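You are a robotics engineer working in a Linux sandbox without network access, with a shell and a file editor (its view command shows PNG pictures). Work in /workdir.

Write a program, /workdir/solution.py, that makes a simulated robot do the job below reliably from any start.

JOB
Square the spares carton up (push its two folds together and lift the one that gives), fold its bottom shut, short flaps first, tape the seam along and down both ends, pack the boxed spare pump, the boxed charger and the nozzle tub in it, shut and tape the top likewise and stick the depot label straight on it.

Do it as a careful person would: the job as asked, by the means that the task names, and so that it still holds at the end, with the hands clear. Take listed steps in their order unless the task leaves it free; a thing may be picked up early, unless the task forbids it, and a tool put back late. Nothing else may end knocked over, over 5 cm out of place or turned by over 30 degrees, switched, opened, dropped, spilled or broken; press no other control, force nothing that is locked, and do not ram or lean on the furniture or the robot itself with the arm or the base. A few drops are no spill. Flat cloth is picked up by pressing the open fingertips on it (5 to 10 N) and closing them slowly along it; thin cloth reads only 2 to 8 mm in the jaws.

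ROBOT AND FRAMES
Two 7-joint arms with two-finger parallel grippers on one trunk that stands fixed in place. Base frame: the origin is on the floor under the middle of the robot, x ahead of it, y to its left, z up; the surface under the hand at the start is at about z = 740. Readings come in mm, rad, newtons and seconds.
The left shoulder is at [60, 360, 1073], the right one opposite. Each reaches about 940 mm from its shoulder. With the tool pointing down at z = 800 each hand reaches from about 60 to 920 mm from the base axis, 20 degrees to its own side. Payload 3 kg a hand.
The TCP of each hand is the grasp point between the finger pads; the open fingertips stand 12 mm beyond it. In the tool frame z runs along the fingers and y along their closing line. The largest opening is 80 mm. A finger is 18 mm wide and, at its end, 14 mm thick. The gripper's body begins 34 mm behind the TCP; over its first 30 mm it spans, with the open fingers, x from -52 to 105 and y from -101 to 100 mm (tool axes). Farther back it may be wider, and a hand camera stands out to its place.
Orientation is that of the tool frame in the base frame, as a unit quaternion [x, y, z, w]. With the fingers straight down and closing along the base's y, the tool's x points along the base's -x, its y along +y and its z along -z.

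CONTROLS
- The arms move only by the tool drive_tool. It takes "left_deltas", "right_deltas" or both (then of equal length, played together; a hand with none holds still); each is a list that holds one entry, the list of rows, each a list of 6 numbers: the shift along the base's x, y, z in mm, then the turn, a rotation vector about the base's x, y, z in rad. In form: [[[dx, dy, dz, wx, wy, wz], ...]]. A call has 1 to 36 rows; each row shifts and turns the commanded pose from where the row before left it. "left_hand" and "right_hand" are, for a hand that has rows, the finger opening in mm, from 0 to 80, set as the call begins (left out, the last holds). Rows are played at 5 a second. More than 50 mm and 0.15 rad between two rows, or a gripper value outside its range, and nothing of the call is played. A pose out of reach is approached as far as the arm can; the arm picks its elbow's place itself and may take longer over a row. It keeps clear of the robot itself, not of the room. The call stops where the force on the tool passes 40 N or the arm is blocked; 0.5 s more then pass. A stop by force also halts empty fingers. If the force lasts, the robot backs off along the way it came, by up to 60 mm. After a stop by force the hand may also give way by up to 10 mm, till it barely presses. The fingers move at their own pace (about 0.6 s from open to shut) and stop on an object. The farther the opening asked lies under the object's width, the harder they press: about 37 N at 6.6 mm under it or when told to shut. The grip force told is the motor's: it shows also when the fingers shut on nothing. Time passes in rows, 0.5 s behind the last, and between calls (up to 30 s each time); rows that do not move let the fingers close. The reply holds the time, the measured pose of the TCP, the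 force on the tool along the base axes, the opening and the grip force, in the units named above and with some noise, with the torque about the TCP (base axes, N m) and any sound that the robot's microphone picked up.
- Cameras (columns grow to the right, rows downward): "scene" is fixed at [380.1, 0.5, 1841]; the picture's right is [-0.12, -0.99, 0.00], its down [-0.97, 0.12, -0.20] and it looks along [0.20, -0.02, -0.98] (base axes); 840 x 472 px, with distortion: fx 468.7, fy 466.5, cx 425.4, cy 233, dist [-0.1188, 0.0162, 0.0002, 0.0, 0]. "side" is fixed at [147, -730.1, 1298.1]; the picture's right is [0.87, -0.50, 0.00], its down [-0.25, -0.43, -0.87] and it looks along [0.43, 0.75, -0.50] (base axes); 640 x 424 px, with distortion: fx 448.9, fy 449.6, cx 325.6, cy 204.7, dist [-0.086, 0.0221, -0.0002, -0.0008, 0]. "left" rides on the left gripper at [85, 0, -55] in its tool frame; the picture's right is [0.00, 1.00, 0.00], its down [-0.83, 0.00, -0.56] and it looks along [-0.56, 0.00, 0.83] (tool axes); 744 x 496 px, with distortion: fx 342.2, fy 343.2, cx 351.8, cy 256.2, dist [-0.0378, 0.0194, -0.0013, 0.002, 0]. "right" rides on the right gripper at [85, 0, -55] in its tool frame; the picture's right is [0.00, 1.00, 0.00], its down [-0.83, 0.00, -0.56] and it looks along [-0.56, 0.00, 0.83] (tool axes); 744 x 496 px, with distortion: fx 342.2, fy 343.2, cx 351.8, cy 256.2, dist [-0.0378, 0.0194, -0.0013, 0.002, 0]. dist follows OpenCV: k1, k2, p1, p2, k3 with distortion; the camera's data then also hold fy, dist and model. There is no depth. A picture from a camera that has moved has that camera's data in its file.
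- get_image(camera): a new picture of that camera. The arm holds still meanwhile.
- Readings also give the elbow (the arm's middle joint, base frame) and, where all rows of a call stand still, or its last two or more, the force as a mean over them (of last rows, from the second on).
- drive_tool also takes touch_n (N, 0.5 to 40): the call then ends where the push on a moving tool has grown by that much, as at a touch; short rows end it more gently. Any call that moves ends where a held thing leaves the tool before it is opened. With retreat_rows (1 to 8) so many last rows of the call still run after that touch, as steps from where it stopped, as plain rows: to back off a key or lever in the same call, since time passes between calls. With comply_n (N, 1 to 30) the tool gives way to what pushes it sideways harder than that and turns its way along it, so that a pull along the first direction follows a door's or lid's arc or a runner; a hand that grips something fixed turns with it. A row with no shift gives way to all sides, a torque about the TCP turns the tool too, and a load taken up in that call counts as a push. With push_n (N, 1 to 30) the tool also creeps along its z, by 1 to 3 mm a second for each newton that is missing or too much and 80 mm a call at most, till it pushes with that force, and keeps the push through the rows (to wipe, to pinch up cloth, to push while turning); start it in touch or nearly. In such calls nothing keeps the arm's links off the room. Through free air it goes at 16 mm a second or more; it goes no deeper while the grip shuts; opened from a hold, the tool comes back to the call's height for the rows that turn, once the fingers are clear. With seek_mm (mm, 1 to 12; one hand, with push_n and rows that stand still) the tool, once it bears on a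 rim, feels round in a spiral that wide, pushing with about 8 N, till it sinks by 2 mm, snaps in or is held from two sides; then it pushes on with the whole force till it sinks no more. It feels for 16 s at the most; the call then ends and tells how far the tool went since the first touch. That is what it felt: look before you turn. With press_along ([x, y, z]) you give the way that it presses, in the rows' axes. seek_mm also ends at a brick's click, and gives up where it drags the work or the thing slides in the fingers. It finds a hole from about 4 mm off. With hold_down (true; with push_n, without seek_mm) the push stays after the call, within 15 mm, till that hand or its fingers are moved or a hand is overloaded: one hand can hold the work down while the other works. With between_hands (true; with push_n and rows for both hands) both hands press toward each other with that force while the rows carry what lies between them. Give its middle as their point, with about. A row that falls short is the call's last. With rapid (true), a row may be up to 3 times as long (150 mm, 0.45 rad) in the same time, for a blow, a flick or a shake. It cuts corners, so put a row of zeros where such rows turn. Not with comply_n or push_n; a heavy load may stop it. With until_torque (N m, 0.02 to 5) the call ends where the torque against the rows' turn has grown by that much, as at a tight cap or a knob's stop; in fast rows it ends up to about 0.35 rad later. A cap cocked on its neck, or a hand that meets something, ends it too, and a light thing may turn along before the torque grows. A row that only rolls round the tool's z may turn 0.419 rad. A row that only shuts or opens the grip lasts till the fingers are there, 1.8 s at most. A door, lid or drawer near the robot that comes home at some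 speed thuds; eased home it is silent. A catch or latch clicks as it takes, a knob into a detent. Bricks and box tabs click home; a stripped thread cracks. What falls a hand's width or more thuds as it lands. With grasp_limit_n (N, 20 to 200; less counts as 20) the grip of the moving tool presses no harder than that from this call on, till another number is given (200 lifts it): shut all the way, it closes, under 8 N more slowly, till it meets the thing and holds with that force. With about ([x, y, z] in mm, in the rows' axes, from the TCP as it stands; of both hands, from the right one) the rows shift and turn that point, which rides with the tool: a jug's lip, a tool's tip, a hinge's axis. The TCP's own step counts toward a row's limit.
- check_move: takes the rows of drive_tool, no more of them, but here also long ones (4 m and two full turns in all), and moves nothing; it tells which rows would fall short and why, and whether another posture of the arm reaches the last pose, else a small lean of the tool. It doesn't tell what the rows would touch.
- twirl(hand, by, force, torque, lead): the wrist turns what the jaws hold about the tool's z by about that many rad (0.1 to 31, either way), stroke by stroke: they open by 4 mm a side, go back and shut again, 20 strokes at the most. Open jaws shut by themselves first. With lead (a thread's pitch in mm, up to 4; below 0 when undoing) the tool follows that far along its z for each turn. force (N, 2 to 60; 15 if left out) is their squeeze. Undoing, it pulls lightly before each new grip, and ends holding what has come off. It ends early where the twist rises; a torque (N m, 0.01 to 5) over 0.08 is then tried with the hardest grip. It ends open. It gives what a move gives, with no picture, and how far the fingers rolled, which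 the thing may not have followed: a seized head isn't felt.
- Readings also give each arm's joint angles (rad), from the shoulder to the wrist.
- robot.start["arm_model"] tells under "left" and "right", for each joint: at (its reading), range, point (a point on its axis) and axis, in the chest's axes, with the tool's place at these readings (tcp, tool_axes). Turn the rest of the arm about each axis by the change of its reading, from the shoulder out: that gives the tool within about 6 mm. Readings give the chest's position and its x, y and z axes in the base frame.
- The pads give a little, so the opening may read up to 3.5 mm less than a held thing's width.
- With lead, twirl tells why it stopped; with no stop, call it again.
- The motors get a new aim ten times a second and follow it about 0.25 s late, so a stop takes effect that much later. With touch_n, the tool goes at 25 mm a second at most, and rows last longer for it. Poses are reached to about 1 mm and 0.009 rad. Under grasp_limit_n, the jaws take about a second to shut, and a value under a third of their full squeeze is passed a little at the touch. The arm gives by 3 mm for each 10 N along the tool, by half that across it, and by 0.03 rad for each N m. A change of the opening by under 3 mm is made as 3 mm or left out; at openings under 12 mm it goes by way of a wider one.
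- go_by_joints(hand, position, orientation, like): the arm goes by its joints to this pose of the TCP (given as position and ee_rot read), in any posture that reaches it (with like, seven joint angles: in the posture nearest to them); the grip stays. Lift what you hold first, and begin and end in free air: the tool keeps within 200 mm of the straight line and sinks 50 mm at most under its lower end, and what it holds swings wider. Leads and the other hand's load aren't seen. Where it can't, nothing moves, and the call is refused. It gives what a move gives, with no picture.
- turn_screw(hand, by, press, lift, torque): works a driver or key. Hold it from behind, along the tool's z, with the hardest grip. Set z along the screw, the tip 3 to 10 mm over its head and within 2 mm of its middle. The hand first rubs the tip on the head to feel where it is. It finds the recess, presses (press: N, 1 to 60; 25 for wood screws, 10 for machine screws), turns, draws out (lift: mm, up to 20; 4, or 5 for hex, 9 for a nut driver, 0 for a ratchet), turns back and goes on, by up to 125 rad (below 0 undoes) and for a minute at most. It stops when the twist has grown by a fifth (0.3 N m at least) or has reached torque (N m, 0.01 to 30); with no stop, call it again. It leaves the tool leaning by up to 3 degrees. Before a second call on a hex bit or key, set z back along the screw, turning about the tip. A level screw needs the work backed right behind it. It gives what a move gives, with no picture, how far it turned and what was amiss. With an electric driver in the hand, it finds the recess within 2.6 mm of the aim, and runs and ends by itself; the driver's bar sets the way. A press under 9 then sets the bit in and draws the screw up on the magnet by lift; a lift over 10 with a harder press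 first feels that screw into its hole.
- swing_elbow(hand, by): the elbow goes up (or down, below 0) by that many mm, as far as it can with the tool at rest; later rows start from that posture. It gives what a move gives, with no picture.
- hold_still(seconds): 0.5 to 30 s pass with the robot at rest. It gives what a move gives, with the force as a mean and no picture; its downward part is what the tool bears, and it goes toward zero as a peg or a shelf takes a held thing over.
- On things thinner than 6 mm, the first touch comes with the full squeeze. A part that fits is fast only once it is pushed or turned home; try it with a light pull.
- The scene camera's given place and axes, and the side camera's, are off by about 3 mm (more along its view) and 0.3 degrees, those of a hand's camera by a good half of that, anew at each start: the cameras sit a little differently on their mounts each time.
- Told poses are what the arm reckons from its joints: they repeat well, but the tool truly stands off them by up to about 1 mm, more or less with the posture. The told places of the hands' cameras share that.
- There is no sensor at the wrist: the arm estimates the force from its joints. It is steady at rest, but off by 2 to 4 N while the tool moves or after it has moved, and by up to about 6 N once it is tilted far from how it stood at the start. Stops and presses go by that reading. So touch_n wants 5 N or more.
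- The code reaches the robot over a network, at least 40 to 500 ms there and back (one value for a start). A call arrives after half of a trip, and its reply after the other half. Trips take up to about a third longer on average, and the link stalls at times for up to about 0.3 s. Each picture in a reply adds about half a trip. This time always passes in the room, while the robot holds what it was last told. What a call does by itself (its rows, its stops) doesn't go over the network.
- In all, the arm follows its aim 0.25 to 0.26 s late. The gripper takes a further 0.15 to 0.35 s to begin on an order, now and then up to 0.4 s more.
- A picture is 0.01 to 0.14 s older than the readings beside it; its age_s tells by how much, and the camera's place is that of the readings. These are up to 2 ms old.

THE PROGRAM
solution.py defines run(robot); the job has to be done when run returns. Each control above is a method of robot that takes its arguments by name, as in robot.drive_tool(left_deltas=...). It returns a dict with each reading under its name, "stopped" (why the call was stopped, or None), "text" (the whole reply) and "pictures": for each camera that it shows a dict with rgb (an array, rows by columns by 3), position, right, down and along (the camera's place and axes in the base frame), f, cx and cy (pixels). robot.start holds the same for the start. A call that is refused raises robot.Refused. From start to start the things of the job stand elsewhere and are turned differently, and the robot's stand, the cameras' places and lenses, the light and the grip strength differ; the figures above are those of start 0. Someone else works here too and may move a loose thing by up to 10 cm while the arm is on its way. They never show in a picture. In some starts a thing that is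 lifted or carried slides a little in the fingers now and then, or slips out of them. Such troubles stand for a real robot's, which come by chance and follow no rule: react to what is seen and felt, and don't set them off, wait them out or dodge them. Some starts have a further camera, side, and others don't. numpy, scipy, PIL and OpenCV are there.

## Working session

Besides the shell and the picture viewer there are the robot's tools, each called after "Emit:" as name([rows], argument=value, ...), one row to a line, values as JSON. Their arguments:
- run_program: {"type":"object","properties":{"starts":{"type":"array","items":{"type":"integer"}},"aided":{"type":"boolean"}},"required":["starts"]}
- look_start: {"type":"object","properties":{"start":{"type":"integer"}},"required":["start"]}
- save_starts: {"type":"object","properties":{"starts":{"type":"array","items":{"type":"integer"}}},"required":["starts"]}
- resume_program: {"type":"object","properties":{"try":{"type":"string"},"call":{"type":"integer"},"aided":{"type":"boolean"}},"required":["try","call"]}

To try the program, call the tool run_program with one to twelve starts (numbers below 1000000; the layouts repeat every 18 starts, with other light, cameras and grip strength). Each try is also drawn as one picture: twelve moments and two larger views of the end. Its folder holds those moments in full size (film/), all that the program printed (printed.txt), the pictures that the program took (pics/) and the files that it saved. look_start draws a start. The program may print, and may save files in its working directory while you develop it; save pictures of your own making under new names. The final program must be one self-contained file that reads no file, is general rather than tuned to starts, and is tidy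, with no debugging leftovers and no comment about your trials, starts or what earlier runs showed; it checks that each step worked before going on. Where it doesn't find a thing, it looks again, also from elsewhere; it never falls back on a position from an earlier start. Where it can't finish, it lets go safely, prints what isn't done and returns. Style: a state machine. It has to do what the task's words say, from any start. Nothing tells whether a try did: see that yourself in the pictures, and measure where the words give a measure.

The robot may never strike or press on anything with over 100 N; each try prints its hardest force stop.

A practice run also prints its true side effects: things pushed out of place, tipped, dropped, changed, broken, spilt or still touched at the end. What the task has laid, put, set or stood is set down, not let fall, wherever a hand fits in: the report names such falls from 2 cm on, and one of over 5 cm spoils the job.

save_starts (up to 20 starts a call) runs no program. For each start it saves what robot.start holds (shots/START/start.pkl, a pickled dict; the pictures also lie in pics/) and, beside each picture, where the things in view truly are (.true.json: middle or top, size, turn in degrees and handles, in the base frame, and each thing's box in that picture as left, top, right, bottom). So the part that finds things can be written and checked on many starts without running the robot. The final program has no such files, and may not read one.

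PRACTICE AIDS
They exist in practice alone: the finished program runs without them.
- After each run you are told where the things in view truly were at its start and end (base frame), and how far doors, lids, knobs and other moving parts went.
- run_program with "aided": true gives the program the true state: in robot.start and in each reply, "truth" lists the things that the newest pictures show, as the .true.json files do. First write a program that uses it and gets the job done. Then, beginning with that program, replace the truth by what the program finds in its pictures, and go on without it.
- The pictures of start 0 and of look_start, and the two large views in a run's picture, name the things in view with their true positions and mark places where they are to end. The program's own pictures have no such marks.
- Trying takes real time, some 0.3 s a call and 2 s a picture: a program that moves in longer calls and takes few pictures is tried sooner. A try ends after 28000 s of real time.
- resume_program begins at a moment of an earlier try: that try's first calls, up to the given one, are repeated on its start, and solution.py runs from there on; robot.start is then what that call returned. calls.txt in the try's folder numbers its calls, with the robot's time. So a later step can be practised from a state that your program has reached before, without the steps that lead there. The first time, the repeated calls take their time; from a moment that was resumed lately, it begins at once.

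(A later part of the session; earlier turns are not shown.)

```bash
cd /workdir && wc -l src/*.py && cat src/p1_geom.py src/p2_see.py
```

```text
  220 src/p1_geom.py
  311 src/p2_see.py
  153 src/p3_arms.py
  318 src/p4_plan.py
  668 src/p5_job.py
   99 src/tail.py
    7 src/x_a.py
  132 src/x_base.py
   13 src/x_tape.py
 1921 total
"""Square up, tape, pack, close and label the spares carton with two arms.

Lengths are in mm and angles in degrees; heights count from the table top.
A pose is a pair (position, rotation matrix) of a tool in the base frame.
"""
from collections import Counter
from contextlib import contextmanager, suppress
from dataclasses import dataclass, replace
from enum import Enum, auto
from itertools import product

import cv2
import numpy as np
from scipy.optimize import minimize
from scipy.spatial.transform import Rotation

# ---------------------------------------------------------------- geometry

TABLE = 740.0
AHEAD, LEFTWARD, UP = np.eye(3)
HANDS = ("left", "right")
SIDE = {"left": -1, "right": 1}


def vec(*values):
    return np.array(values, float)


def norm(v):
    return float(np.linalg.norm(v))


def unit(v):
    return np.asarray(v, float) / norm(v)


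def cos(angle):
    return np.cos(np.radians(angle))


def sin(angle):
    return np.sin(np.radians(angle))


def wrap(angle, period=360):
    return (angle + period / 2) % period - period / 2


def turn(axis, angle):
    return Rotation.from_rotvec(unit(axis) * np.radians(angle)).as_matrix()


def frame(z, x):
    """Tool axes with the fingers along z and the camera's side toward x."""
    z = unit(z)
    x = unit(x - z * (x @ z))
    return np.column_stack([x, np.cross(z, x), z])


def downward(yaw=0, pitch=0):
    """Fingers down, the camera behind the heading; a pitch over 0 lifts the camera."""
    return turn(UP, yaw) @ turn(LEFTWARD, pitch) @ frame(-UP, -AHEAD)


def pose_with(point, axes, tool_point):
    """The pose with these axes that brings a point of the tool to a point of the room."""
    return point - axes @ vec(*tool_point), axes


def shifted(pose, shift):
    return pose[0] + shift, pose[1]


def way_between(start, end):
    """Shift and rotation vector from one pose to another."""
    return np.r_[end[0] - start[0], Rotation.from_matrix(end[1] @ start[1].T).as_rotvec()]


def cuboid(xs, ys, zs):
    return np.array(list(product(xs, ys, zs)), float)


def drum(x, y, radius, zs):
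    return np.array([(x + radius * cos(a), y + radius * sin(a), z)
                     for a in range(0, 360, 15) for z in zs])


@dataclass(frozen=True)
class Spot:
    """A place on the table with a heading u, and v to its left; a fallen thing is rolled about u."""
    x: float
    y: float
    yaw: float = 0.0
    roll: int = 0

    @property
    def u(self):
        return vec(cos(self.yaw), sin(self.yaw), 0)

    @property
    def v(self):
        return vec(-sin(self.yaw), cos(self.yaw), 0)

    @property
    def axes(self):
        return np.column_stack([self.u, self.v, UP])

    def at(self, a=0.0, b=0.0, height=0.0):
        return vec(self.x, self.y, TABLE + height) + self.u * a + self.v * b

    def moved(self, a=0.0, b=0.0, yaw=0.0):
        return Spot(*self.at(a, b)[:2], self.yaw + yaw)

    def toward(self, other, share):
        return Spot(self.x + (other.x - self.x) * share, self.y + (other.y - self.y) * share,
                    self.yaw + (other.yaw - self.yaw) * share)

    def distance(self, other):
        return norm(self.at() - other.at())

    def to_room(self, points):
        return self.at() + points @ self.axes.T

    def to_own(self, points):
        return (points - self.at()) @ self.axes


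# ---------------------------------------------------------------- the things

HALF_LENGTH, HALF_WIDTH, WALL, FLAP = 123.5, 88.5, 101.0, 85.0
BOXES = {"pump": (110, 52, 46), "charger": (92, 48, 38), "tub": (49, 49, 38),
         "label": (114, 76, 75)}
ITEMS = ("pump", "charger", "tub")

GUN_WIDTH = 22.0
GUN_RESTS = {0: (29, 0), 180: (26, 0), 90: (47, 8), -90: (52, 21)}  # roll: height, slope
GUN_HANDLE = cuboid((-153, -25), (-26, -5), (-14, 15))
GUN_HUB = drum(35, 10, 37, (25,))
GUN_ROLL = drum(35, 10, 55, (-24, 24))
GUN_PLATE = vec((-41, 25, -28), (65, 31, -28), (161, -44, -28), (149, -57, -28), (-41, -31, -28))
GUN_ROLLER = vec(141, -50.5, 0)
GUN_GRIP = vec(-44, -15.5, -3), downward(pitch=-17)


def lying_panels(spot, shear):
    """The four sides of the carton lying on the wall whose middle is the spot."""
    a, rise = 172 * cos(shear), 7 + 168 * sin(shear)
    half = 119.5 + 4 * sin(shear)
    folds = [(-half, 1), (half, 1), (half + a, rise), (a - half, rise)]
    return [spot.to_room(np.array([(a, b, z) for a, z in (folds[i - 1], folds[i])
                                   for b in (-135, 135)])) for i in range(4)]


def standing_panels(spot, rim, short=0.0, near=0.0, far=0.0, skew=0.0):
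    """Body and upper flaps of the standing carton; a flap's angle is 0 open and 90 shut."""
    a, b = HALF_LENGTH, HALF_WIDTH
    parts = [cuboid((-a, a), (-b, b), (0, rim))]
    for s, long in ((-1, near), (1, far)):
        parts.append(np.array([(x, s * (b - r * sin(long)), rim + r * cos(long))
                               for x in (4 - a, a - 4) for r in (0, FLAP)]))
        parts.append(np.array([(s * (a - r * sin(short)), y, rim - 4 + r * cos(short))
                               for y in (6 - b, b - 6) for r in (0, FLAP)]))
    shear = np.array([[1, 0, 0], [sin(skew), 1, 0], [0, 0, 1]])
    return [spot.to_room(part @ shear) for part in parts]


def gun_frame(spot):
    """Origin and axes of the tape gun that rests on the table."""
    height, slope = GUN_RESTS[spot.roll]
    return spot.at(height=height), spot.axes @ turn(LEFTWARD, -slope) @ turn(AHEAD, spot.roll)


def gun_parts(spot, *parts):
    origin, axes = gun_frame(spot)
    return [origin + part @ axes.T for part in parts]


# ---------------------------------------------------------------- the robot's shape

SHOULDER = {"left": vec(60, 360, 1073), "right": vec(60, -360, 1073)}
UPPER_ARM, FOREARM, REACH = 327.0, 393.0, 708.0
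HAND_BALLS = np.array(
    [(0, y, -51, 17) for y in range(-84, 85, 21)] + [(0, y, -76, 24) for y in range(-77, 78, 22)]
    + [(0, 0, z, 47) for z in (-130, -160, -195, -240)]
    + [(0, 70, -115, 25), (-38, 0, -58, 17), (-38, 0, -68, 17), (90, 0, -63, 21), (60, 0, -85, 12)],
    float)


def arm_joints(hand, pose):
    """Wrist and elbow of an arm at this pose, reckoned with the elbow up."""
    shoulder, z = SHOULDER[hand], pose[1][:, 2]
    wrist = flange = pose[0] - 207 * z
    for _ in range(3):
        span = min(norm(wrist - shoulder), UPPER_ARM + FOREARM - 1)
        along = unit(wrist - shoulder)
        foot = (UPPER_ARM ** 2 - FOREARM ** 2 + span ** 2) / (2 * span)
        lift = np.sqrt(max(UPPER_ARM ** 2 - foot ** 2, 0))
        elbow = shoulder + along * foot + frame(along, UP)[:, 0] * lift
        wrist = flange + 88 * frame(z, (elbow + shoulder) / 2 - flange)[:, 0]
    return wrist, elbow


def spare_reach(hand, pose):
    return REACH - norm(arm_joints(hand, pose)[0] - SHOULDER[hand])


def arm_balls(hand, pose, opening):
    """Balls (x, y, z, radius) that fill the fingers, the hand and the forearm."""
    fingers = [(0, s * (opening / 2 + out), z, 9)
               for s in (-1, 1) for out, z in ((7, 3), (10, -12), (25, -28))]
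    balls = np.vstack([HAND_BALLS, fingers])
    balls[:, :3] = pose[0] + balls[:, :3] @ pose[1].T
    wrist, elbow = arm_joints(hand, pose)
    back = unit(elbow - wrist)
    aside = unit(np.cross(wrist - pose[0], pose[1][:, 2]))
    forearm = [(*(wrist + aside * a + back * b), r) for a, b, r in (
        (0, 0, 50), (80, 0, 52), (90, 80, 30), (52, 180, 42), (0, 220, 60), (0, 300, 60))]
    return np.vstack([balls, forearm])


# ---------------------------------------------------------------- seeing

def without_glare(mask):
    """The mask with each patch filled out to its convex hull."""
    mask = mask.astype(np.uint8)
    for outline in cv2.findContours(mask, cv2.RETR_EXTERNAL, cv2.CHAIN_APPROX_SIMPLE)[0]:
        hull = cv2.convexHull(outline)
        if cv2.contourArea(outline) > 0.15 * cv2.contourArea(hull):
            cv2.fillConvexPoly(mask, hull, 1)
    return mask > 0


class View:
    """One undistorted picture with its camera and its colour classes."""

    def __init__(self, picture):
        self.lens = np.array([[picture["f"], 0, picture["cx"]],
                              [0, picture.get("fy", picture["f"]), picture["cy"]], [0, 0, 1]])
        self.axes = np.array([picture[key] for key in ("right", "down", "along")], float)
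        self.place = vec(*picture["position"])
        raw = np.ascontiguousarray(picture["rgb"], np.float32)
        dist = vec(*picture.get("dist", [0] * 5))
        self.rgb = cv2.GaussianBlur(cv2.undistort(raw, self.lens, dist), (0, 0), 0.7)
        inside = cv2.undistort(np.ones(raw.shape[:2], np.float32), self.lens, dist) > 0.99
        self.clear = cv2.erode(inside.astype(np.uint8), np.ones((5, 5), np.uint8))
        self.log = np.log(self.rgb + 4)
        red, green, blue = np.moveaxis(self.log, 2, 0)
        redness, yellowness = red - green, green - blue
        self.red = (redness > 0.45) & (yellowness < 0.3)
        self.yellow = without_glare((yellowness > np.where(green > 5.3, 0.55, 0.8))
                                    & (redness > -0.05) & (redness < np.minimum(0.3, yellowness / 3)))
        self.green = (redness < -0.2) & (yellowness > 0.03)
        self.brown = (redness > 0.02) & (yellowness > 0.13) & (red - blue > 0.22) & ~self.red
        self.tape = self.brown & (red - blue > 0.8) & (redness > 0.22)
        self.card = self.brown & ~self.yellow & ~self.tape
        self.grey = (abs(redness) < 0.2) & (abs(yellowness) < 0.14)

    def project(self, points):
        rays = (points - self.place) @ self.axes.T
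        rays[..., 2] = np.maximum(rays[..., 2], 5)
        return (rays / rays[..., 2:]) @ self.lens[:2].T

    def cover(self, solids):
        """The pixels that these convex solids, each given by its corners, cover."""
        mask = np.zeros(self.clear.shape, np.uint8)
        for corners in solids:
            if ((corners - self.place) @ self.axes[2]).max() > 5:
                hull = cv2.convexHull((self.project(corners) * 16).astype(np.int32))
                cv2.fillConvexPoly(mask, hull, 1, shift=4)
        return mask

    def hide(self, solids):
        self.clear &= 1 - self.cover(solids)

    def share(self, mask, solids):
        """The share of the solids' visible pixels that lie in the mask."""
        return cv2.mean(mask.astype(np.uint8), self.cover(solids) & self.clear)[0]

    def flatten(self, image, corner, row_step, column_step, shape):
        """Resample an image on a plane of the room."""
        plane = np.column_stack([column_step, row_step, corner - self.place])
        return cv2.warpPerspective(np.asarray(image, np.float32), self.lens @ self.axes @ plane,
                                   shape[::-1], flags=cv2.INTER_LINEAR | cv2.WARP_INVERSE_MAP)

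    def plan(self, image, spot, height, cells, grain):
        """An image as seen from above: rows run along the spot's u, columns along its v."""
        corner = spot.at(-cells * grain, -cells * grain, height)
        return self.flatten(image, corner, spot.u * grain, spot.v * grain, (2 * cells + 1,) * 2)

    def votes(self, mask):
        """1 in the mask, -1 outside it and 0 where the view is blocked."""
        return (mask * np.float32(2) - 1) * self.clear


def mount_error(view, pose, opening):
    """How far a hand's camera sits from its told place, in tool axes, by the pads' dark rims."""
    rim = [(9.2, z, 0.8, 0) for z in np.linspace(-3, 7, 12)]
    rim += [(7.2 - t, -6.9 - 0.96 * t, 0.55, -0.55) for t in np.linspace(0, 7, 12)]
    errors = cuboid(*[np.arange(-7, 7.1, 0.5)] * 3)
    light = cv2.GaussianBlur(view.log[:, :, 0], (0, 0), 2)

    def brightness(side):
        points = np.array([(9, s * (opening / 2 + y + side * dy), z + side * dz)
                           for y, z, dy, dz in rim for s in (-1, 1)])
        pixels = view.project(pose[0] + (points - errors[:, None]) @ pose[1].T)
        return cv2.remap(light, pixels.astype(np.float32), None, cv2.INTER_LINEAR).mean(axis=1)

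    contrast = brightness(1) - brightness(-1)
    return errors[contrast >= contrast.max() - 0.03].mean(axis=0)


def climb(score, guess, steps):
    """The numbers near the guess for which the score peaks."""
    best = vec(*guess)
    for scale in (1, -0.4):
        simplex = np.vstack([best, best + np.diag(steps) * scale])
        best = minimize(lambda numbers: -score(*numbers), best, method="Nelder-Mead", options=dict(
            initial_simplex=simplex, xatol=0.15, fatol=10, maxfev=80 * len(guess))).x
    return [float(number) for number in best]


def tally(votes, cover):
    return cv2.mean(votes, cover)[0] * cv2.countNonZero(cover)


def fit_outline(views, masks, model, guess, steps):
    """The numbers, sought from the guess, for which the model's outline best fills the masks."""
    votes = [view.votes(mask) for view, mask in zip(views, masks)]

    def score(*numbers):
        solids = model(*numbers)
        return sum(tally(v, view.cover(solids)) for view, v in zip(views, votes))

    return climb(score, guess, steps)


def filled(views, masks, solids):
    """The share of the solids' visible pixels, over all views, that lie in the masks."""
    covers = [(view.cover(solids) & view.clear) > 0 for view in views]
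    return sum(m[c].sum() for m, c in zip(masks, covers)) / (sum(c.sum() for c in covers) + 50)


def patch_mean(image, grain, length, width, a=0.0, b=0.0):
    """For each cell of a plan, the mean over a rectangle that lies (a, b) away from it."""
    size = [2 * int(side / grain / 2) + 1 for side in (width, length)]
    shift = np.float32([[1, 0, -b / grain], [0, 1, -a / grain]])
    return cv2.warpAffine(cv2.blur(image, size), shift, image.shape[1::-1])


def best_spot(rate, middle, yaws, cells, grain):
    """The spot, and its score, where the plans made by rate(spot) peak."""
    found = []
    for yaw in yaws:
        spot = replace(middle, yaw=float(yaw))
        _, score, _, (column, row) = cv2.minMaxLoc(rate(spot))
        found.append((spot.moved((row - cells) * grain, (column - cells) * grain), score))
    return max(found, key=lambda entry: entry[1])


def find_blob(views, height, patches, middle, span, yaws, grain):
    """Where some rectangles (masks, length, width, a, b) collect the most votes."""
    cells = int(span / grain)
    votes = [[view.votes(mask) for view, mask in zip(views, patch[0])] for patch in patches]

    def rate(spot):
        plans = [sum(view.plan(v, spot, height, cells, grain) for view, v in zip(views, own))
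                 for own in votes]
        return sum(patch_mean(plan.clip(-1, 1), grain, *patch[1:])
                   for plan, patch in zip(plans, patches)) / len(patches)

    return best_spot(rate, middle, yaws, cells, grain)


def find_table_edge(views):
    """The x of the table's near edge."""
    rows = sum(view.flatten(view.green, vec(200, -700, TABLE), 2 * AHEAD, 4 * LEFTWARD, (250, 260))
               for view in views).clip(0, 1).mean(axis=1)
    return 200.0 + 2 * int(np.argmax(rows > 0.25)) if rows.max() > 0.25 else None


def fit_lying(views, spot, shear):
    """Spot and shear angle of the lying carton, or None if it is not about there."""
    masks = [view.card for view in views]
    x, y, yaw, shear = fit_outline(
        views, masks, lambda x, y, yaw, shear: lying_panels(Spot(x, y, yaw), abs(shear)),
        (spot.x, spot.y, spot.yaw, shear), (8, 8, 2, 6))
    spot, shear = Spot(x, y, yaw), abs(shear)
    return (spot, shear) if filled(views, masks, lying_panels(spot, shear)) > 0.88 else None


def find_lying(views, middle):
    spot, score = find_blob(views, 10, [([view.card for view in views], 410, 270)],
                            middle, 600, range(-150, -29, 5), 5)
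    return fit_lying(views, spot.moved(-85), 2) if score > 0.4 else None


def find_gun(views, middle, span):
    """The tape gun's spot, on whichever side it rests."""
    reds, warms = [view.red for view in views], [view.red | view.tape for view in views]
    handle, score = find_blob(views, 46, [(reds, 110, 18), (warms, 60, 90, 124)], middle,
                              span + 220, range(-120, 240, 5), 3)
    if score < 0.3:
        return None
    votes = [[view.votes(mask) for mask in (view.red, warm, view.grey)]
             for view, warm in zip(views, warms)]

    def likeness(spot):
        solids, total = gun_parts(spot, GUN_HANDLE, GUN_ROLL, GUN_PLATE), 0
        for view, own in zip(views, votes):
            grip, roll, plate = (view.cover([solid]) for solid in solids)
            plate *= (view.place - solids[2][0]) @ gun_frame(spot)[1][:, 2] < 0
            total += sum(map(tally, own, (grip & ~roll & ~plate, roll & ~plate, plate)))
        return total

    def fitted(roll):
        offset = gun_parts(replace(handle, roll=roll), GUN_HANDLE)[0].mean(axis=0) - handle.at()
        return Spot(*climb(lambda *place: likeness(Spot(*place, roll)),
                           (*(handle.at() - offset)[:2], handle.yaw), (6, 6, 3)), roll)

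    spot = max(map(fitted, GUN_RESTS), key=likeness)
    if spot.roll == 0:
        spot = Spot(*fit_outline(views, reds, lambda *place: gun_parts(Spot(*place), GUN_HANDLE, GUN_HUB),
                                 (spot.x, spot.y, spot.yaw), (3, 3, 1.5)))
    return spot if filled(views, reds, gun_parts(spot, GUN_HANDLE)) > 0.55 else None


def find_tub(views, middle, span):
    masks = [view.yellow for view in views]
    width, _, height = BOXES["tub"]
    spot, score = find_blob(views, height, [(masks, 40, 40)], middle, span + 60, [0], 2)
    if score < 0.2:
        return None

    def lid(x, y):
        return [Spot(x, y).to_room(drum(0, 0, width / 2, (height - 8, height)))]

    x, y = fit_outline(views, masks, lid, (spot.x, spot.y), (3, 3))
    return Spot(x, y) if filled(views, masks, lid(x, y)) > 0.55 else None


def find_printed(view, name, middle, span, height):
    """The printed top of the pump's or the charger's box, or the label: (spot, score)."""
    length, width, _ = BOXES[name]
    light = view.log[:, :, 0]

    def outline(spot, cells, grain):
        plan = cv2.GaussianBlur(view.plan(view.log, spot, height, cells, grain), (0, 0), 1 / grain)
        seen = view.plan(view.clear, spot, height, cells, grain)
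        seen = (patch_mean(seen, grain, 8, 8) > 0.99)[:, :, None]
        along, across = (slope * seen / grain for slope in np.gradient(plan, axis=(0, 1)))
        sides = [patch_mean(along, grain, 0, width - 6, s * length / 2, 0) for s in (-1, 1)]
        sides += [patch_mean(across, grain, length - 6, 0, 0, s * width / 2) for s in (-1, 1)]
        steps = [np.linalg.norm(side, axis=2) for side in sides]
        return np.prod([step / (step + 0.04) for step in steps], axis=0) ** 0.25

    def printed(spot, cells, grain):
        plan = view.plan(light, spot, height, cells, grain)
        operation = cv2.MORPH_TOPHAT if name == "pump" else cv2.MORPH_BLACKHAT
        ink = np.minimum(cv2.morphologyEx(plan, operation, np.ones((5, 5), np.uint8)), 0.5)
        halves = [patch_mean(ink, grain, length * 0.35, width * 0.7, s * length * 0.18)
                  for s in (-1, 1)]
        ground = view.green if name == "pump" else view.grey & (light > 4.7)
        ground = view.plan(ground & view.clear, spot, height, cells, grain)
        margin = sum(patch_mean(ground, grain, 4, width - 6, s * (length / 2 - 4), 0)
                     + patch_mean(ground, grain, length - 6, 4, 0, s * (width / 2 - 4))
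                     for s in (-1, 1)) / 4
        return np.minimum(np.minimum(*halves) / 0.08, 1) * margin * outline(spot, cells, grain)

    cells = int(span + length) // 2
    spot, score = best_spot(lambda s: printed(s, cells, 2), middle, range(-90, 90, 4), cells, 2)
    window = np.zeros((281, 281), np.float32)
    window[132:149, 132:149] = 1
    spot, _ = best_spot(lambda s: outline(s, 140, 0.5) * window, spot,
                        spot.yaw + np.arange(-4, 4.1, 0.5), 140, 0.5)
    return spot, score


def find_thing(name, views, middle, span, height=None):
    """The spot of a named thing within a span of the middle, or None."""
    if name == "gun":
        return find_gun(views, middle, span)
    if name == "tub":
        return find_tub(views, middle, span)
    for view in views:
        spot, score = find_printed(view, name, middle, span, height or BOXES[name][2])
        if score > {"pump": 0.52, "charger": 0.74, "label": 0.4}[name]:
            return spot
    return None


def fit_standing(views, spot, rim, flaps):
    """Spot and flap angles (short, near, far) of the standing carton, or None."""
    masks = [view.brown & ~view.yellow for view in views]

    def model(x, y, yaw, *angles):
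        return standing_panels(Spot(x, y, yaw), rim, *np.clip(angles, -30, 90))

    x, y = fit_outline(views, masks, lambda *place: model(*place, spot.yaw, *flaps),
                       (spot.x, spot.y), (10, 10))
    x, y, yaw = fit_outline(views, masks, lambda *place: model(*place, *flaps),
                            (x, y, spot.yaw), (5, 5, 3))
    numbers = fit_outline(views, masks, model, (x, y, yaw, *flaps), (2, 2, 1, -12, -12, -12))
    if filled(views, masks, model(*numbers)) < 0.75:
        return None
    return Spot(*numbers[:3]), np.clip(numbers[3:], -30, 90)


def tape_cover(views, spot, rim):
    """How much deeper than the card's the seam's colour is, stretch by stretch, ends included."""
    def stretches(bs):
        return ([cuboid((-HALF_LENGTH,), bs, (rim - 26, rim - 8))]
                + [cuboid((a, a + 46), bs, (rim + 2,)) for a in range(-115, 115, 46)]
                + [cuboid((HALF_LENGTH,), bs, (rim - 26, rim - 8))])

    def tones(view, bs):
        return vec(*[cv2.mean(view.log[:, :, 0] - view.log[:, :, 2],
                              view.cover([spot.to_room(part)]))[0] for part in stretches(bs)])

    left, right = (tones(view, (-10, 10)) - tones(view, (-70, -45)) for view in views)
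    left[-1] = right[0] = 0
    return np.maximum(left, right)


def share_inside(view, name, spot):
    """How much of an item's colour shows in the open carton, as a share of its top."""
    length, width, height = BOXES[name]
    mask = {"pump": view.green, "charger": view.grey, "tub": view.yellow}[name]
    floor = spot.to_room(cuboid((-118, 118), (-83, 83), (height + 7,)))
    return view.share(mask, [floor]) * 236 * 166 / (length * width)
```

```bash
cd /workdir && cat src/p3_arms.py src/p4_plan.py
```

```text
# ---------------------------------------------------------------- moving

class Trouble(Exception):
    """A step did not go as it should."""


class Dropped(Trouble):
    """A thing slipped out of the fingers."""


class Arms:
    """Drives the hands to absolute poses and keeps the latest readings."""

    def __init__(self, robot):
        self.robot = robot
        self.reply = robot.start
        self.heard = ""
        self.mount = {}
        self.held = {}
        self.trail = []
        self.aim = {}
        self.settle(*HANDS)

    def pose(self, hand):
        return (vec(*self.reply[hand + "_position"]),
                Rotation.from_quat(self.reply[hand + "_ee_rot"]).as_matrix())

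    def force(self, hand):
        return vec(*self.reply[hand + "_contact_force"])

    def width(self, hand):
        return self.reply[hand + "_gripper_width"]

    def settle(self, *hands):
        """Take the measured poses for the commanded ones."""
        self.aim.update({hand: self.pose(hand) for hand in hands})

    def call(self, control, **arguments):
        try:
            self.reply = getattr(self.robot, control)(**arguments)
        except self.robot.Refused as refusal:
            raise Trouble(f"{control} was refused: {refusal}") from refusal
        self.heard += "".join(line for line in self.reply["text"].splitlines() if "heard" in line)
        stop = self.reply["stopped"]
        if stop:
            self.settle(*HANDS)
        for hand, width in list(self.held.items()):
            if self.width(hand) < width / 2 or "left the tool" in str(stop):
                del self.held[hand]
                raise Dropped(f"the {hand} hand lost what it held")
        if stop:
            raise Trouble(stop)

    def move(self, left=None, right=None, step=35, swing=0.08, **options):
        """Take the hands together to a pose, or through lists of poses."""
        paths = {hand: path if isinstance(path, list) else [path]
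                 for hand, path in zip(HANDS, (left, right)) if path is not None}
        rows = {hand: [] for hand in paths}
        for index in range(max(map(len, paths.values()))):
            legs = {hand: way_between(self.aim[hand], path[min(index, len(path) - 1)])
                    for hand, path in paths.items()}
            count = 1 + int(max(max(norm(leg[:3]) / step, norm(leg[3:]) / swing)
                                for leg in legs.values()))
            for _ in range(count):
                for hand, leg in legs.items():
                    row, (place, axes) = leg / count, self.aim[hand]
                    rows[hand].append(row.tolist())
                    self.aim[hand] = place + row[:3], Rotation.from_rotvec(row[3:]).as_matrix() @ axes
                self.trail.append(dict(self.aim))
        for first in range(0, max(map(len, rows.values())), 36):
            self.call("drive_tool", **options,
                      **{hand + "_deltas": [rows[hand][first:first + 36]] for hand in paths})
        for hand in paths:
            miss = way_between(self.pose(hand), self.aim[hand])
            if norm(miss[:3]) > 7 + 0.6 * norm(self.force(hand)) or norm(miss[3:]) > 0.17:
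                self.settle(hand)
                raise Trouble(f"the {hand} hand fell short by {norm(miss[:3]):.0f} mm")

    @contextmanager
    def carrying(self):
        """After a trouble in this block, what is still held goes back the way it came."""
        self.trail = [dict(self.aim)]
        try:
            yield
        except Dropped:
            raise
        except Trouble:
            reached = np.argmin([sum(norm(way_between(aims[hand], self.pose(hand))
                                          * (1, 1, 1, 100, 100, 100)) for hand in HANDS)
                                 for aims in self.trail])
            self.move_both([(aims["left"], aims["right"]) for aims in self.trail[reached::-1]],
                           step=45, swing=0.12)
            raise

    def move_both(self, pairs, **options):
        self.move(*map(list, zip(*pairs)), **options)

    def move_one(self, hand, path, opening=None, **options):
        if opening is not None:
            options[hand + "_hand"] = float(opening)
        self.move(**{hand: path}, **options)

    def grip(self, hand, opening, limit=200):
        """Set the fingers and give the opening that they come to."""
        self.held.pop(hand, None)
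        self.move_one(hand, self.aim[hand], opening, grasp_limit_n=limit)
        self.pause()
        return self.width(hand)

    def take(self, hand, name, width, limit=200):
        """Shut the fingers on a thing of this width."""
        if abs(self.grip(hand, 0, limit) - width) > width / 5:
            raise Trouble(f"the fingers missed the {name}")
        self.held[hand] = width

    def meets(self, hand, pose, force):
        """Go slowly toward a pose; tells whether the hand met something on the way."""
        try:
            self.move_one(hand, pose, step=5, touch_n=force)
        except Dropped:
            raise
        except Trouble:
            return True
        return False

    def pause(self):
        self.call("hold_still", seconds=0.5)

    def travel(self, hand, pose, posture):
        """Go by the joints, through free air, to a pose in the posture nearest to this one."""
        self.call("go_by_joints", hand=hand, position=pose[0].tolist(), like=list(posture),
                  orientation=Rotation.from_matrix(pose[1]).as_quat().tolist())
        self.aim[hand] = pose

    def look(self, hand):
        """A view from a hand's camera, with its own fingers and the other arm blanked out."""
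        view = View(self.robot.get_image(camera=hand)["pictures"][hand])
        place, axes = self.pose(hand)
        if hand not in self.mount:
            self.mount[hand] = mount_error(view, (place, axes), self.width(hand))
        view.place += axes @ self.mount[hand]
        for s in (-1, 1):
            tip, knee, root = (cuboid((-x, x), s * (self.width(hand) / 2 + vec(*ys)), (z,))
                               for x, ys, z in ((11, (-1, 16), 13), (11, (-1, 24), -12),
                                                (16, (8, 50), -40)))
            view.hide([place + np.vstack(part) @ axes.T for part in ((tip, knee), (knee, root))])
        other = HANDS[hand == "left"]
        cube = cuboid(*[(-1, 1)] * 3)
        view.hide([ball[:3] + ball[3] * cube
                   for ball in arm_balls(other, self.pose(other), self.width(other))])
        return view


# ---------------------------------------------------------------- poses of the hands

POSTURE_DOWN = (0.1, 0.0, 0.0, 2.1, 0.0, 1.0, 0.1)
POSTURE_FLIPPED = (0.2, 0.6, 0.0, 1.2, 0.0, 0.8, -3.0)
POSTURE_AT_END = {"left": (-0.16, 0.2, 0.45, 2.24, 1.6, 1.1, 0.6),
                  "right": (-0.02, 0.2, -0.13, 2.3, 1.35, 1.45, 0.5)}
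POSTURE_OVER_GUN = (-1.75, 0.6, 1.5, 2.05, -0.65, 0.9, 0.0)

TALL_RIM, LOW_RIM = FLAP + WALL, WALL + 1


def survey_pose(x, y, height=480):
    return pose_with(vec(x, y, TABLE + height), downward(pitch=25), (85, 0, -55))


def top_pose(hand, spot, a, height, lean=0, b=0, corner=0):
    """Fingertips down at a point, the camera outward; a lean over 0 tips the hand outward."""
    out = SIDE[hand] * spot.u
    return pose_with(spot.at(a, b, height), frame(-UP * cos(lean) - out * sin(lean), out),
                     (corner, 0, 12))


def fold_poses(spot, gap, height, lift=0):
    """The hands at the two folds of the flat carton."""
    return (top_pose("left", spot, -121 - gap, height, corner=-9),
            top_pose("right", spot, 292 + gap, height + 1 + lift, lean=-12, corner=-9))


def backstop_pose(spot, shear, gap=0, height=2):
    """The left hand behind the left fold, giving room to the wall that rises there."""
    wall = -120 + (52 * cos(shear) - 3.5) / sin(shear)
    return top_pose("left", spot, min(-129, wall - 52) - gap, height)


def straddle_pose(spot, shear, out=0, up=0):
    """The right hand with its open fingers on both walls of the rising fold."""
    axes = frame(-UP * cos(15) - spot.u * sin(15), -spot.v)
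    return pose_with(spot.at(117 + 170 * cos(shear) + out, 0, 170 * sin(shear) - 13.7 + up),
                     axes, (0, -40, 12))


def end_pose(hand, spot, out, height, b=0, lean=17):
    """Fingers pointing at the carton from this hand's end, the lower edge of their tips given."""
    s = SIDE[hand]
    return pose_with(spot.at(s * out, b, height),
                     frame(-s * spot.u * cos(lean) - UP * sin(lean), UP), (-9, 0, 12))


def clamp_poses(spot, height, roll, half, lean):
    """Both hands' fingertips half a span from a point, rolled about the line between them."""
    side, edge = UP * cos(roll) + spot.v * sin(roll), 9 * np.sign(lean)
    return tuple(pose_with(spot.at(s * half, 0, height) + side * edge,
                           frame(-s * spot.u * cos(lean) - side * sin(lean), side), (edge, 0, 12))
                 for s in (-1, 1))


def sheared_clamp(spot, shear, gap, rise=0):
    """Both hands at the end walls of the lying carton."""
    slope = cos(shear) / sin(shear)
    return clamp_poses(spot.moved(131 * cos(shear) + 6.5 * slope, -4), 3 + 131 * sin(shear) + rise,
                       -45, 120 + 3.5 / sin(shear) + 25.5 * slope + gap, 14)


def stood_clamp(spot, gap, rise=0):
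    """The same hold once the carton stands bottom up."""
    return clamp_poses(spot.moved(0, 45.5), 139.5 + rise, 45, HALF_LENGTH + gap, 14)


def turning_clamp(spot, height, roll, gap):
    return clamp_poses(spot, height, roll, HALF_LENGTH + gap, 14 * cos(roll))


def gun_grasp(spot):
    return gun_parts(spot, GUN_GRIP[0])[0], spot.axes @ GUN_GRIP[1]


def gun_axes(spot, slant):
    """The gun on edge over the seam: level at a slant of 90 and nose down at 180."""
    return np.column_stack([UP * cos(slant) + spot.u * sin(slant),
                            UP * sin(slant) - spot.u * cos(slant), -spot.v])


def taping_pose(spot, a, height, slant, grip=GUN_GRIP):
    """The right hand's pose that has the middle of the gun's roller at this point."""
    axes = gun_axes(spot, slant)
    return spot.at(a, 0, height) + axes @ (grip[0] - GUN_ROLLER), axes @ grip[1]


def gun_route(home, carton, rim):
    """From over the gun's place to the carton's right end, the way round that the wrist allows."""
    return [shifted(gun_grasp(home), UP * 70),
            shifted(gun_grasp(replace(home, yaw=60)), UP * (rim / 2 + 80)),
            taping_pose(carton.moved(260, 0, -55), 0, rim - 20, 185),
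            taping_pose(carton, 210, rim - 20, 185)]


def crossed_pose(spot, a, b, height, lean=8):
    """The left hand reaching over the gun, turned so that its camera clears the roll."""
    return top_pose("left", spot.moved(a, b, 40), 0, height, lean, corner=9 * np.sign(lean))


def pinch_pose(spot, a, height, dip, b=0):
    """Fingers dipping along the spot's heading, one above the other."""
    return spot.at(a, b, height), frame(spot.u * cos(dip) - UP * sin(dip), spot.v)


def label_pinch(spot, back=0, up=0):
    """The left hand at the end of the label that stands out of the feeder."""
    length, _, height = BOXES["label"]
    return pinch_pose(spot, 6 - length / 2 - back, height + 9 + up, 40)


# ---------------------------------------------------------------- finding room

@dataclass(frozen=True)
class Block:
    """An upright block on the table, grown sideways by a radius."""
    spot: Spot
    half_length: float
    half_width: float
    height: float
    radius: float = 0.0

    def gap(self, balls):
        own = self.spot.to_own(balls[:, :3])
        beyond = abs(own[:, :2]) - (self.half_length, self.half_width)
        aside = (np.linalg.norm(np.maximum(beyond, 0), axis=1)
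                 + np.minimum(beyond.max(axis=1), 0) - self.radius)
        above = own[:, 2] - self.height
        outside = np.hypot(np.maximum(aside, 0), np.maximum(above, 0))
        return float((outside + np.minimum(np.maximum(aside, above), 0) - balls[:, 3]).min())

    def foot(self):
        """Balls along the block's foot line."""
        ring = [(a, b) for t in np.linspace(-1, 1, 9) for s in (-1, 1) for a, b in ((t, s), (s, t))]
        return np.array([(*self.spot.at(a * self.half_length, b * self.half_width), self.radius)
                         for a, b in ring])


def blocks_of(things, without=()):
    blocks = []
    for name, spot in things.items():
        if name in without:
            continue
        if name == "gun":
            side, height = cos(spot.roll), 2 * GUN_RESTS[spot.roll][0]
            blocks += [Block(spot.moved(-89, -15.5 * side), 65, 11, 45),
                       Block(spot.moved(35, 10 * side), 0, 0, height, 55),
                       Block(spot.moved(105, -32 * side, -27 * side), 42, 0, height - 3, 16)]
        elif name == "board":
            blocks.append(Block(spot.moved(85), 50, 350, 110))
        elif name == "tub":
            blocks.append(Block(spot, 0, 0, BOXES[name][2], BOXES[name][0] / 2))
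        else:
            length, width, height = BOXES[name]
            blocks.append(Block(spot, length / 2, width / 2, height))
        if name == "label":
            blocks.append(Block(spot.moved(26), 59, 60, 76))
    return blocks


def flat_block(spot):
    return Block(spot.moved(85), 206, 136, 14)


def standing_block(spot, height):
    return Block(spot, HALF_LENGTH, HALF_WIDTH, height)


def leeway(blocks, hand, pose, opening):
    """The lesser of an arm's gap to the blocks and its spare reach."""
    balls = arm_balls(hand, pose, opening)
    return min([block.gap(balls) for block in blocks] + [spare_reach(hand, pose)])


def pair_leeways(blocks, pairs, opening):
    return [leeway(blocks, hand, pose, opening) for pair in pairs for hand, pose in zip(HANDS, pair)]


def crowding(gaps, wanted=15):
    """A cost that grows as gaps shrink under the wanted size."""
    return float((np.maximum(wanted - np.array(gaps), 0) ** 2).sum())


def feet_of(blocks):
    return np.vstack([block.foot() for block in blocks])


def spots_around(x, y, yaw, xs, ys):
    return [Spot(x + dx, y + dy, yaw) for dx in xs for dy in ys]


def work_x(edge):
    return max(edge + 112, 535)


def plan_flat(things, edge, start):
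    """A path for the flat carton to a spot square to the robot, with room at both folds."""
    blocks = blocks_of(things)
    feet = feet_of(blocks)

    def flat_gap(spot):
        return replace(flat_block(spot), height=500).gap(feet)

    def goal_cost(spot):
        pairs = [fold_poses(spot, 12, 2), sheared_clamp(spot, 55, 20), sheared_clamp(spot, 90, 0),
                 (backstop_pose(spot, 90, 5), straddle_pose(spot, 10, 15, 6))]
        return (crowding(pair_leeways(blocks, pairs, 50) + [flat_gap(spot) - 10])
                + 0.3 * abs(spot.x - work_x(edge) - 10) + 0.1 * abs(spot.y + 110))

    goal = min(spots_around(edge, -110, -90, range(100, 201, 20), range(-140, 141, 10)), key=goal_cost)

    def path(via):
        return [a.toward(b, k / 8) for a, b in ((start, via), (via, goal)) for k in range(1, 9)]

    def path_cost(via):
        return (crowding([flat_gap(spot) for spot in path(via)])
                + 0.1 * (start.distance(via) + via.distance(goal)))

    vias = [Spot(x, (start.y + goal.y) / 2 + dy, start.toward(goal, share).yaw)
            for x in np.arange(edge + 90, max(start.x, goal.x) + 1, 15)
            for dy in range(-60, 61, 15) for share in (0.5, 0.25, 0.75, 0, 1)]
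    return path(min(vias, key=path_cost))


def wrist_play(spot, rim):
    """Degrees left to the right wrist's stop where the tape begins; a carton askew gives more."""
    return 4 + 0.63 * (spot.yaw + 90) - 0.075 * (spot.y + 130) - 0.13 * (TALL_RIM - rim)


def plan_standing(things, edge, rim, here=None):
    """Where the carton is to stand, with room for the next work on it; here, if that will do."""
    blocks = blocks_of(things)
    feet = feet_of(blocks)
    packing = rim == LOW_RIM and "tub" in things
    if packing:
        errands = [plan_grasp(name, things[name], blocks_of(things, ITEMS[:k + 1]))
                   for k, name in enumerate(ITEMS) if name in things]
    else:
        errands = [Grasp("right", shifted(gun_grasp(things["gun"]), LEFTWARD * 70))]
        if rim == LOW_RIM:
            errands.append(Grasp("left", label_pinch(things["label"], 36)))
    busy = np.vstack([arm_balls(errand.hand, errand.pose, 76) for errand in errands])

    def cost(spot):
        pairs = [turning_clamp(spot, rim - 26, 0, gap) for gap in (-7, 18)]
        if rim == TALL_RIM:
            pairs = [hold for gap in (-7, 18) for hold in (
                stood_clamp(spot, gap), turning_clamp(spot, 111, -180, gap))]
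        carton = standing_block(spot, TALL_RIM if packing else rim + 40)
        gaps = [carton.gap(feet) - 15, carton.gap(busy) - 10, carton.foot()[:, 0].min() - edge + 5]
        if not packing:
            pairs += [(crossed_pose(spot, 0, *place), taping_pose(spot, -140, rim - 58, 118))
                      for place in ((20, rim + 163), (0, rim - 8, -8))]
            gaps += [3 * wrist_play(spot, rim) - 18, -45 - spot.yaw]
        return (crowding(gaps + pair_leeways(blocks, pairs, 60))
                + 0.5 * abs(spot.x - work_x(edge)) + 0.2 * abs(spot.y + 170))

    best = min((spot for yaw in (-68, -80, -90) for spot in spots_around(
        edge, -170, yaw, range(110, 190, 15), range(-90, 91, 15))), key=cost)
    return here if here and cost(here) < cost(best) + 80 else best


@dataclass(frozen=True)
class Grasp:
    """A way to take a thing: the hand's heading, and how far ahead of its middle it is held."""
    hand: str
    pose: tuple
    gap: float = 0.0
    yaw: float = 0.0
    along: float = 0.0


def plan_grasp(name, spot, blocks):
    """The best way to take an item from above, so that it can be lifted into the carton."""
    ways = []
    yaws, alongs, rolls = (((spot.yaw, spot.yaw + 180), (0, 8, 16, -6), (0, -12, 12))
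                           if name != "tub" else (range(0, 360, 20), (0,), (0,)))
    for hand, yaw, along, roll in product(HANDS, yaws, alongs, rolls):
        easy = 60 * SIDE[hand]
        heading = replace(spot, yaw=wrap(yaw - easy) + easy)
        if abs(heading.yaw - easy) < 135:
            pose = (heading.at(along, 0, BOXES[name][2] - 6),
                    turn(heading.u, roll) @ downward(heading.yaw, 8))
            gap = min(leeway(blocks, hand, pose, 76), spare_reach(hand, shifted(pose, UP * 210)) + 10)
            cost = (crowding([gap], 20) + 0.05 * abs(heading.yaw) + 2 * abs(along) + 8 * abs(roll)
                    + 30 * (SIDE[hand] * (spot.y + 60) > 0))
            ways.append((cost, Grasp(hand, pose, gap, heading.yaw, along)))
    return min(ways, key=lambda way: way[0])[1]


def plan_far_grasp(spot, blocks):
    """The best way to take the tub with the arm stretched out."""
    ways = []
    for hand, tilt, slew, roll, short in product(HANDS, (20, 32, 45), (0, -10, 10, -25, 25),
                                                 (0, -12, 12), (0, 6, 11)):
        out = turn(UP, slew) @ unit((spot.at() - SHOULDER[hand]) * (1, 1, 0))
        pose = (spot.at(height=28) - out * short,
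                turn(out, roll) @ frame(out * sin(tilt) - UP * cos(tilt), out))
        gaps = [leeway(blocks, hand, pose, 72), spare_reach(hand, pose)]
        ways.append((crowding(gaps) + 0.2 * (tilt + abs(slew)) + 2 * abs(roll) + 2 * short,
                     Grasp(hand, pose)))
    return min(ways, key=lambda way: way[0])[1]


def plan_tub_spot(tub, blocks, avoid):
    """The free spot nearest to the tub from which it can be packed with ease."""
    spots = [Spot(tub.x + dx, tub.y + dy) for dx in range(-300, 1, 25) for dy in range(-400, 301, 25)]
    for spot in sorted(spots, key=tub.distance):
        way = np.array([(*tub.toward(spot, k / 10).at(height=40), 25) for k in range(2, 11)])
        foot = np.array([(*spot.at(), 25)])
        if (min(block.gap(foot) for block in blocks + avoid) > 25
                and min(block.gap(way) for block in blocks) > 5
                and plan_grasp("tub", spot, blocks).gap > 20):
            return spot
    return None
```

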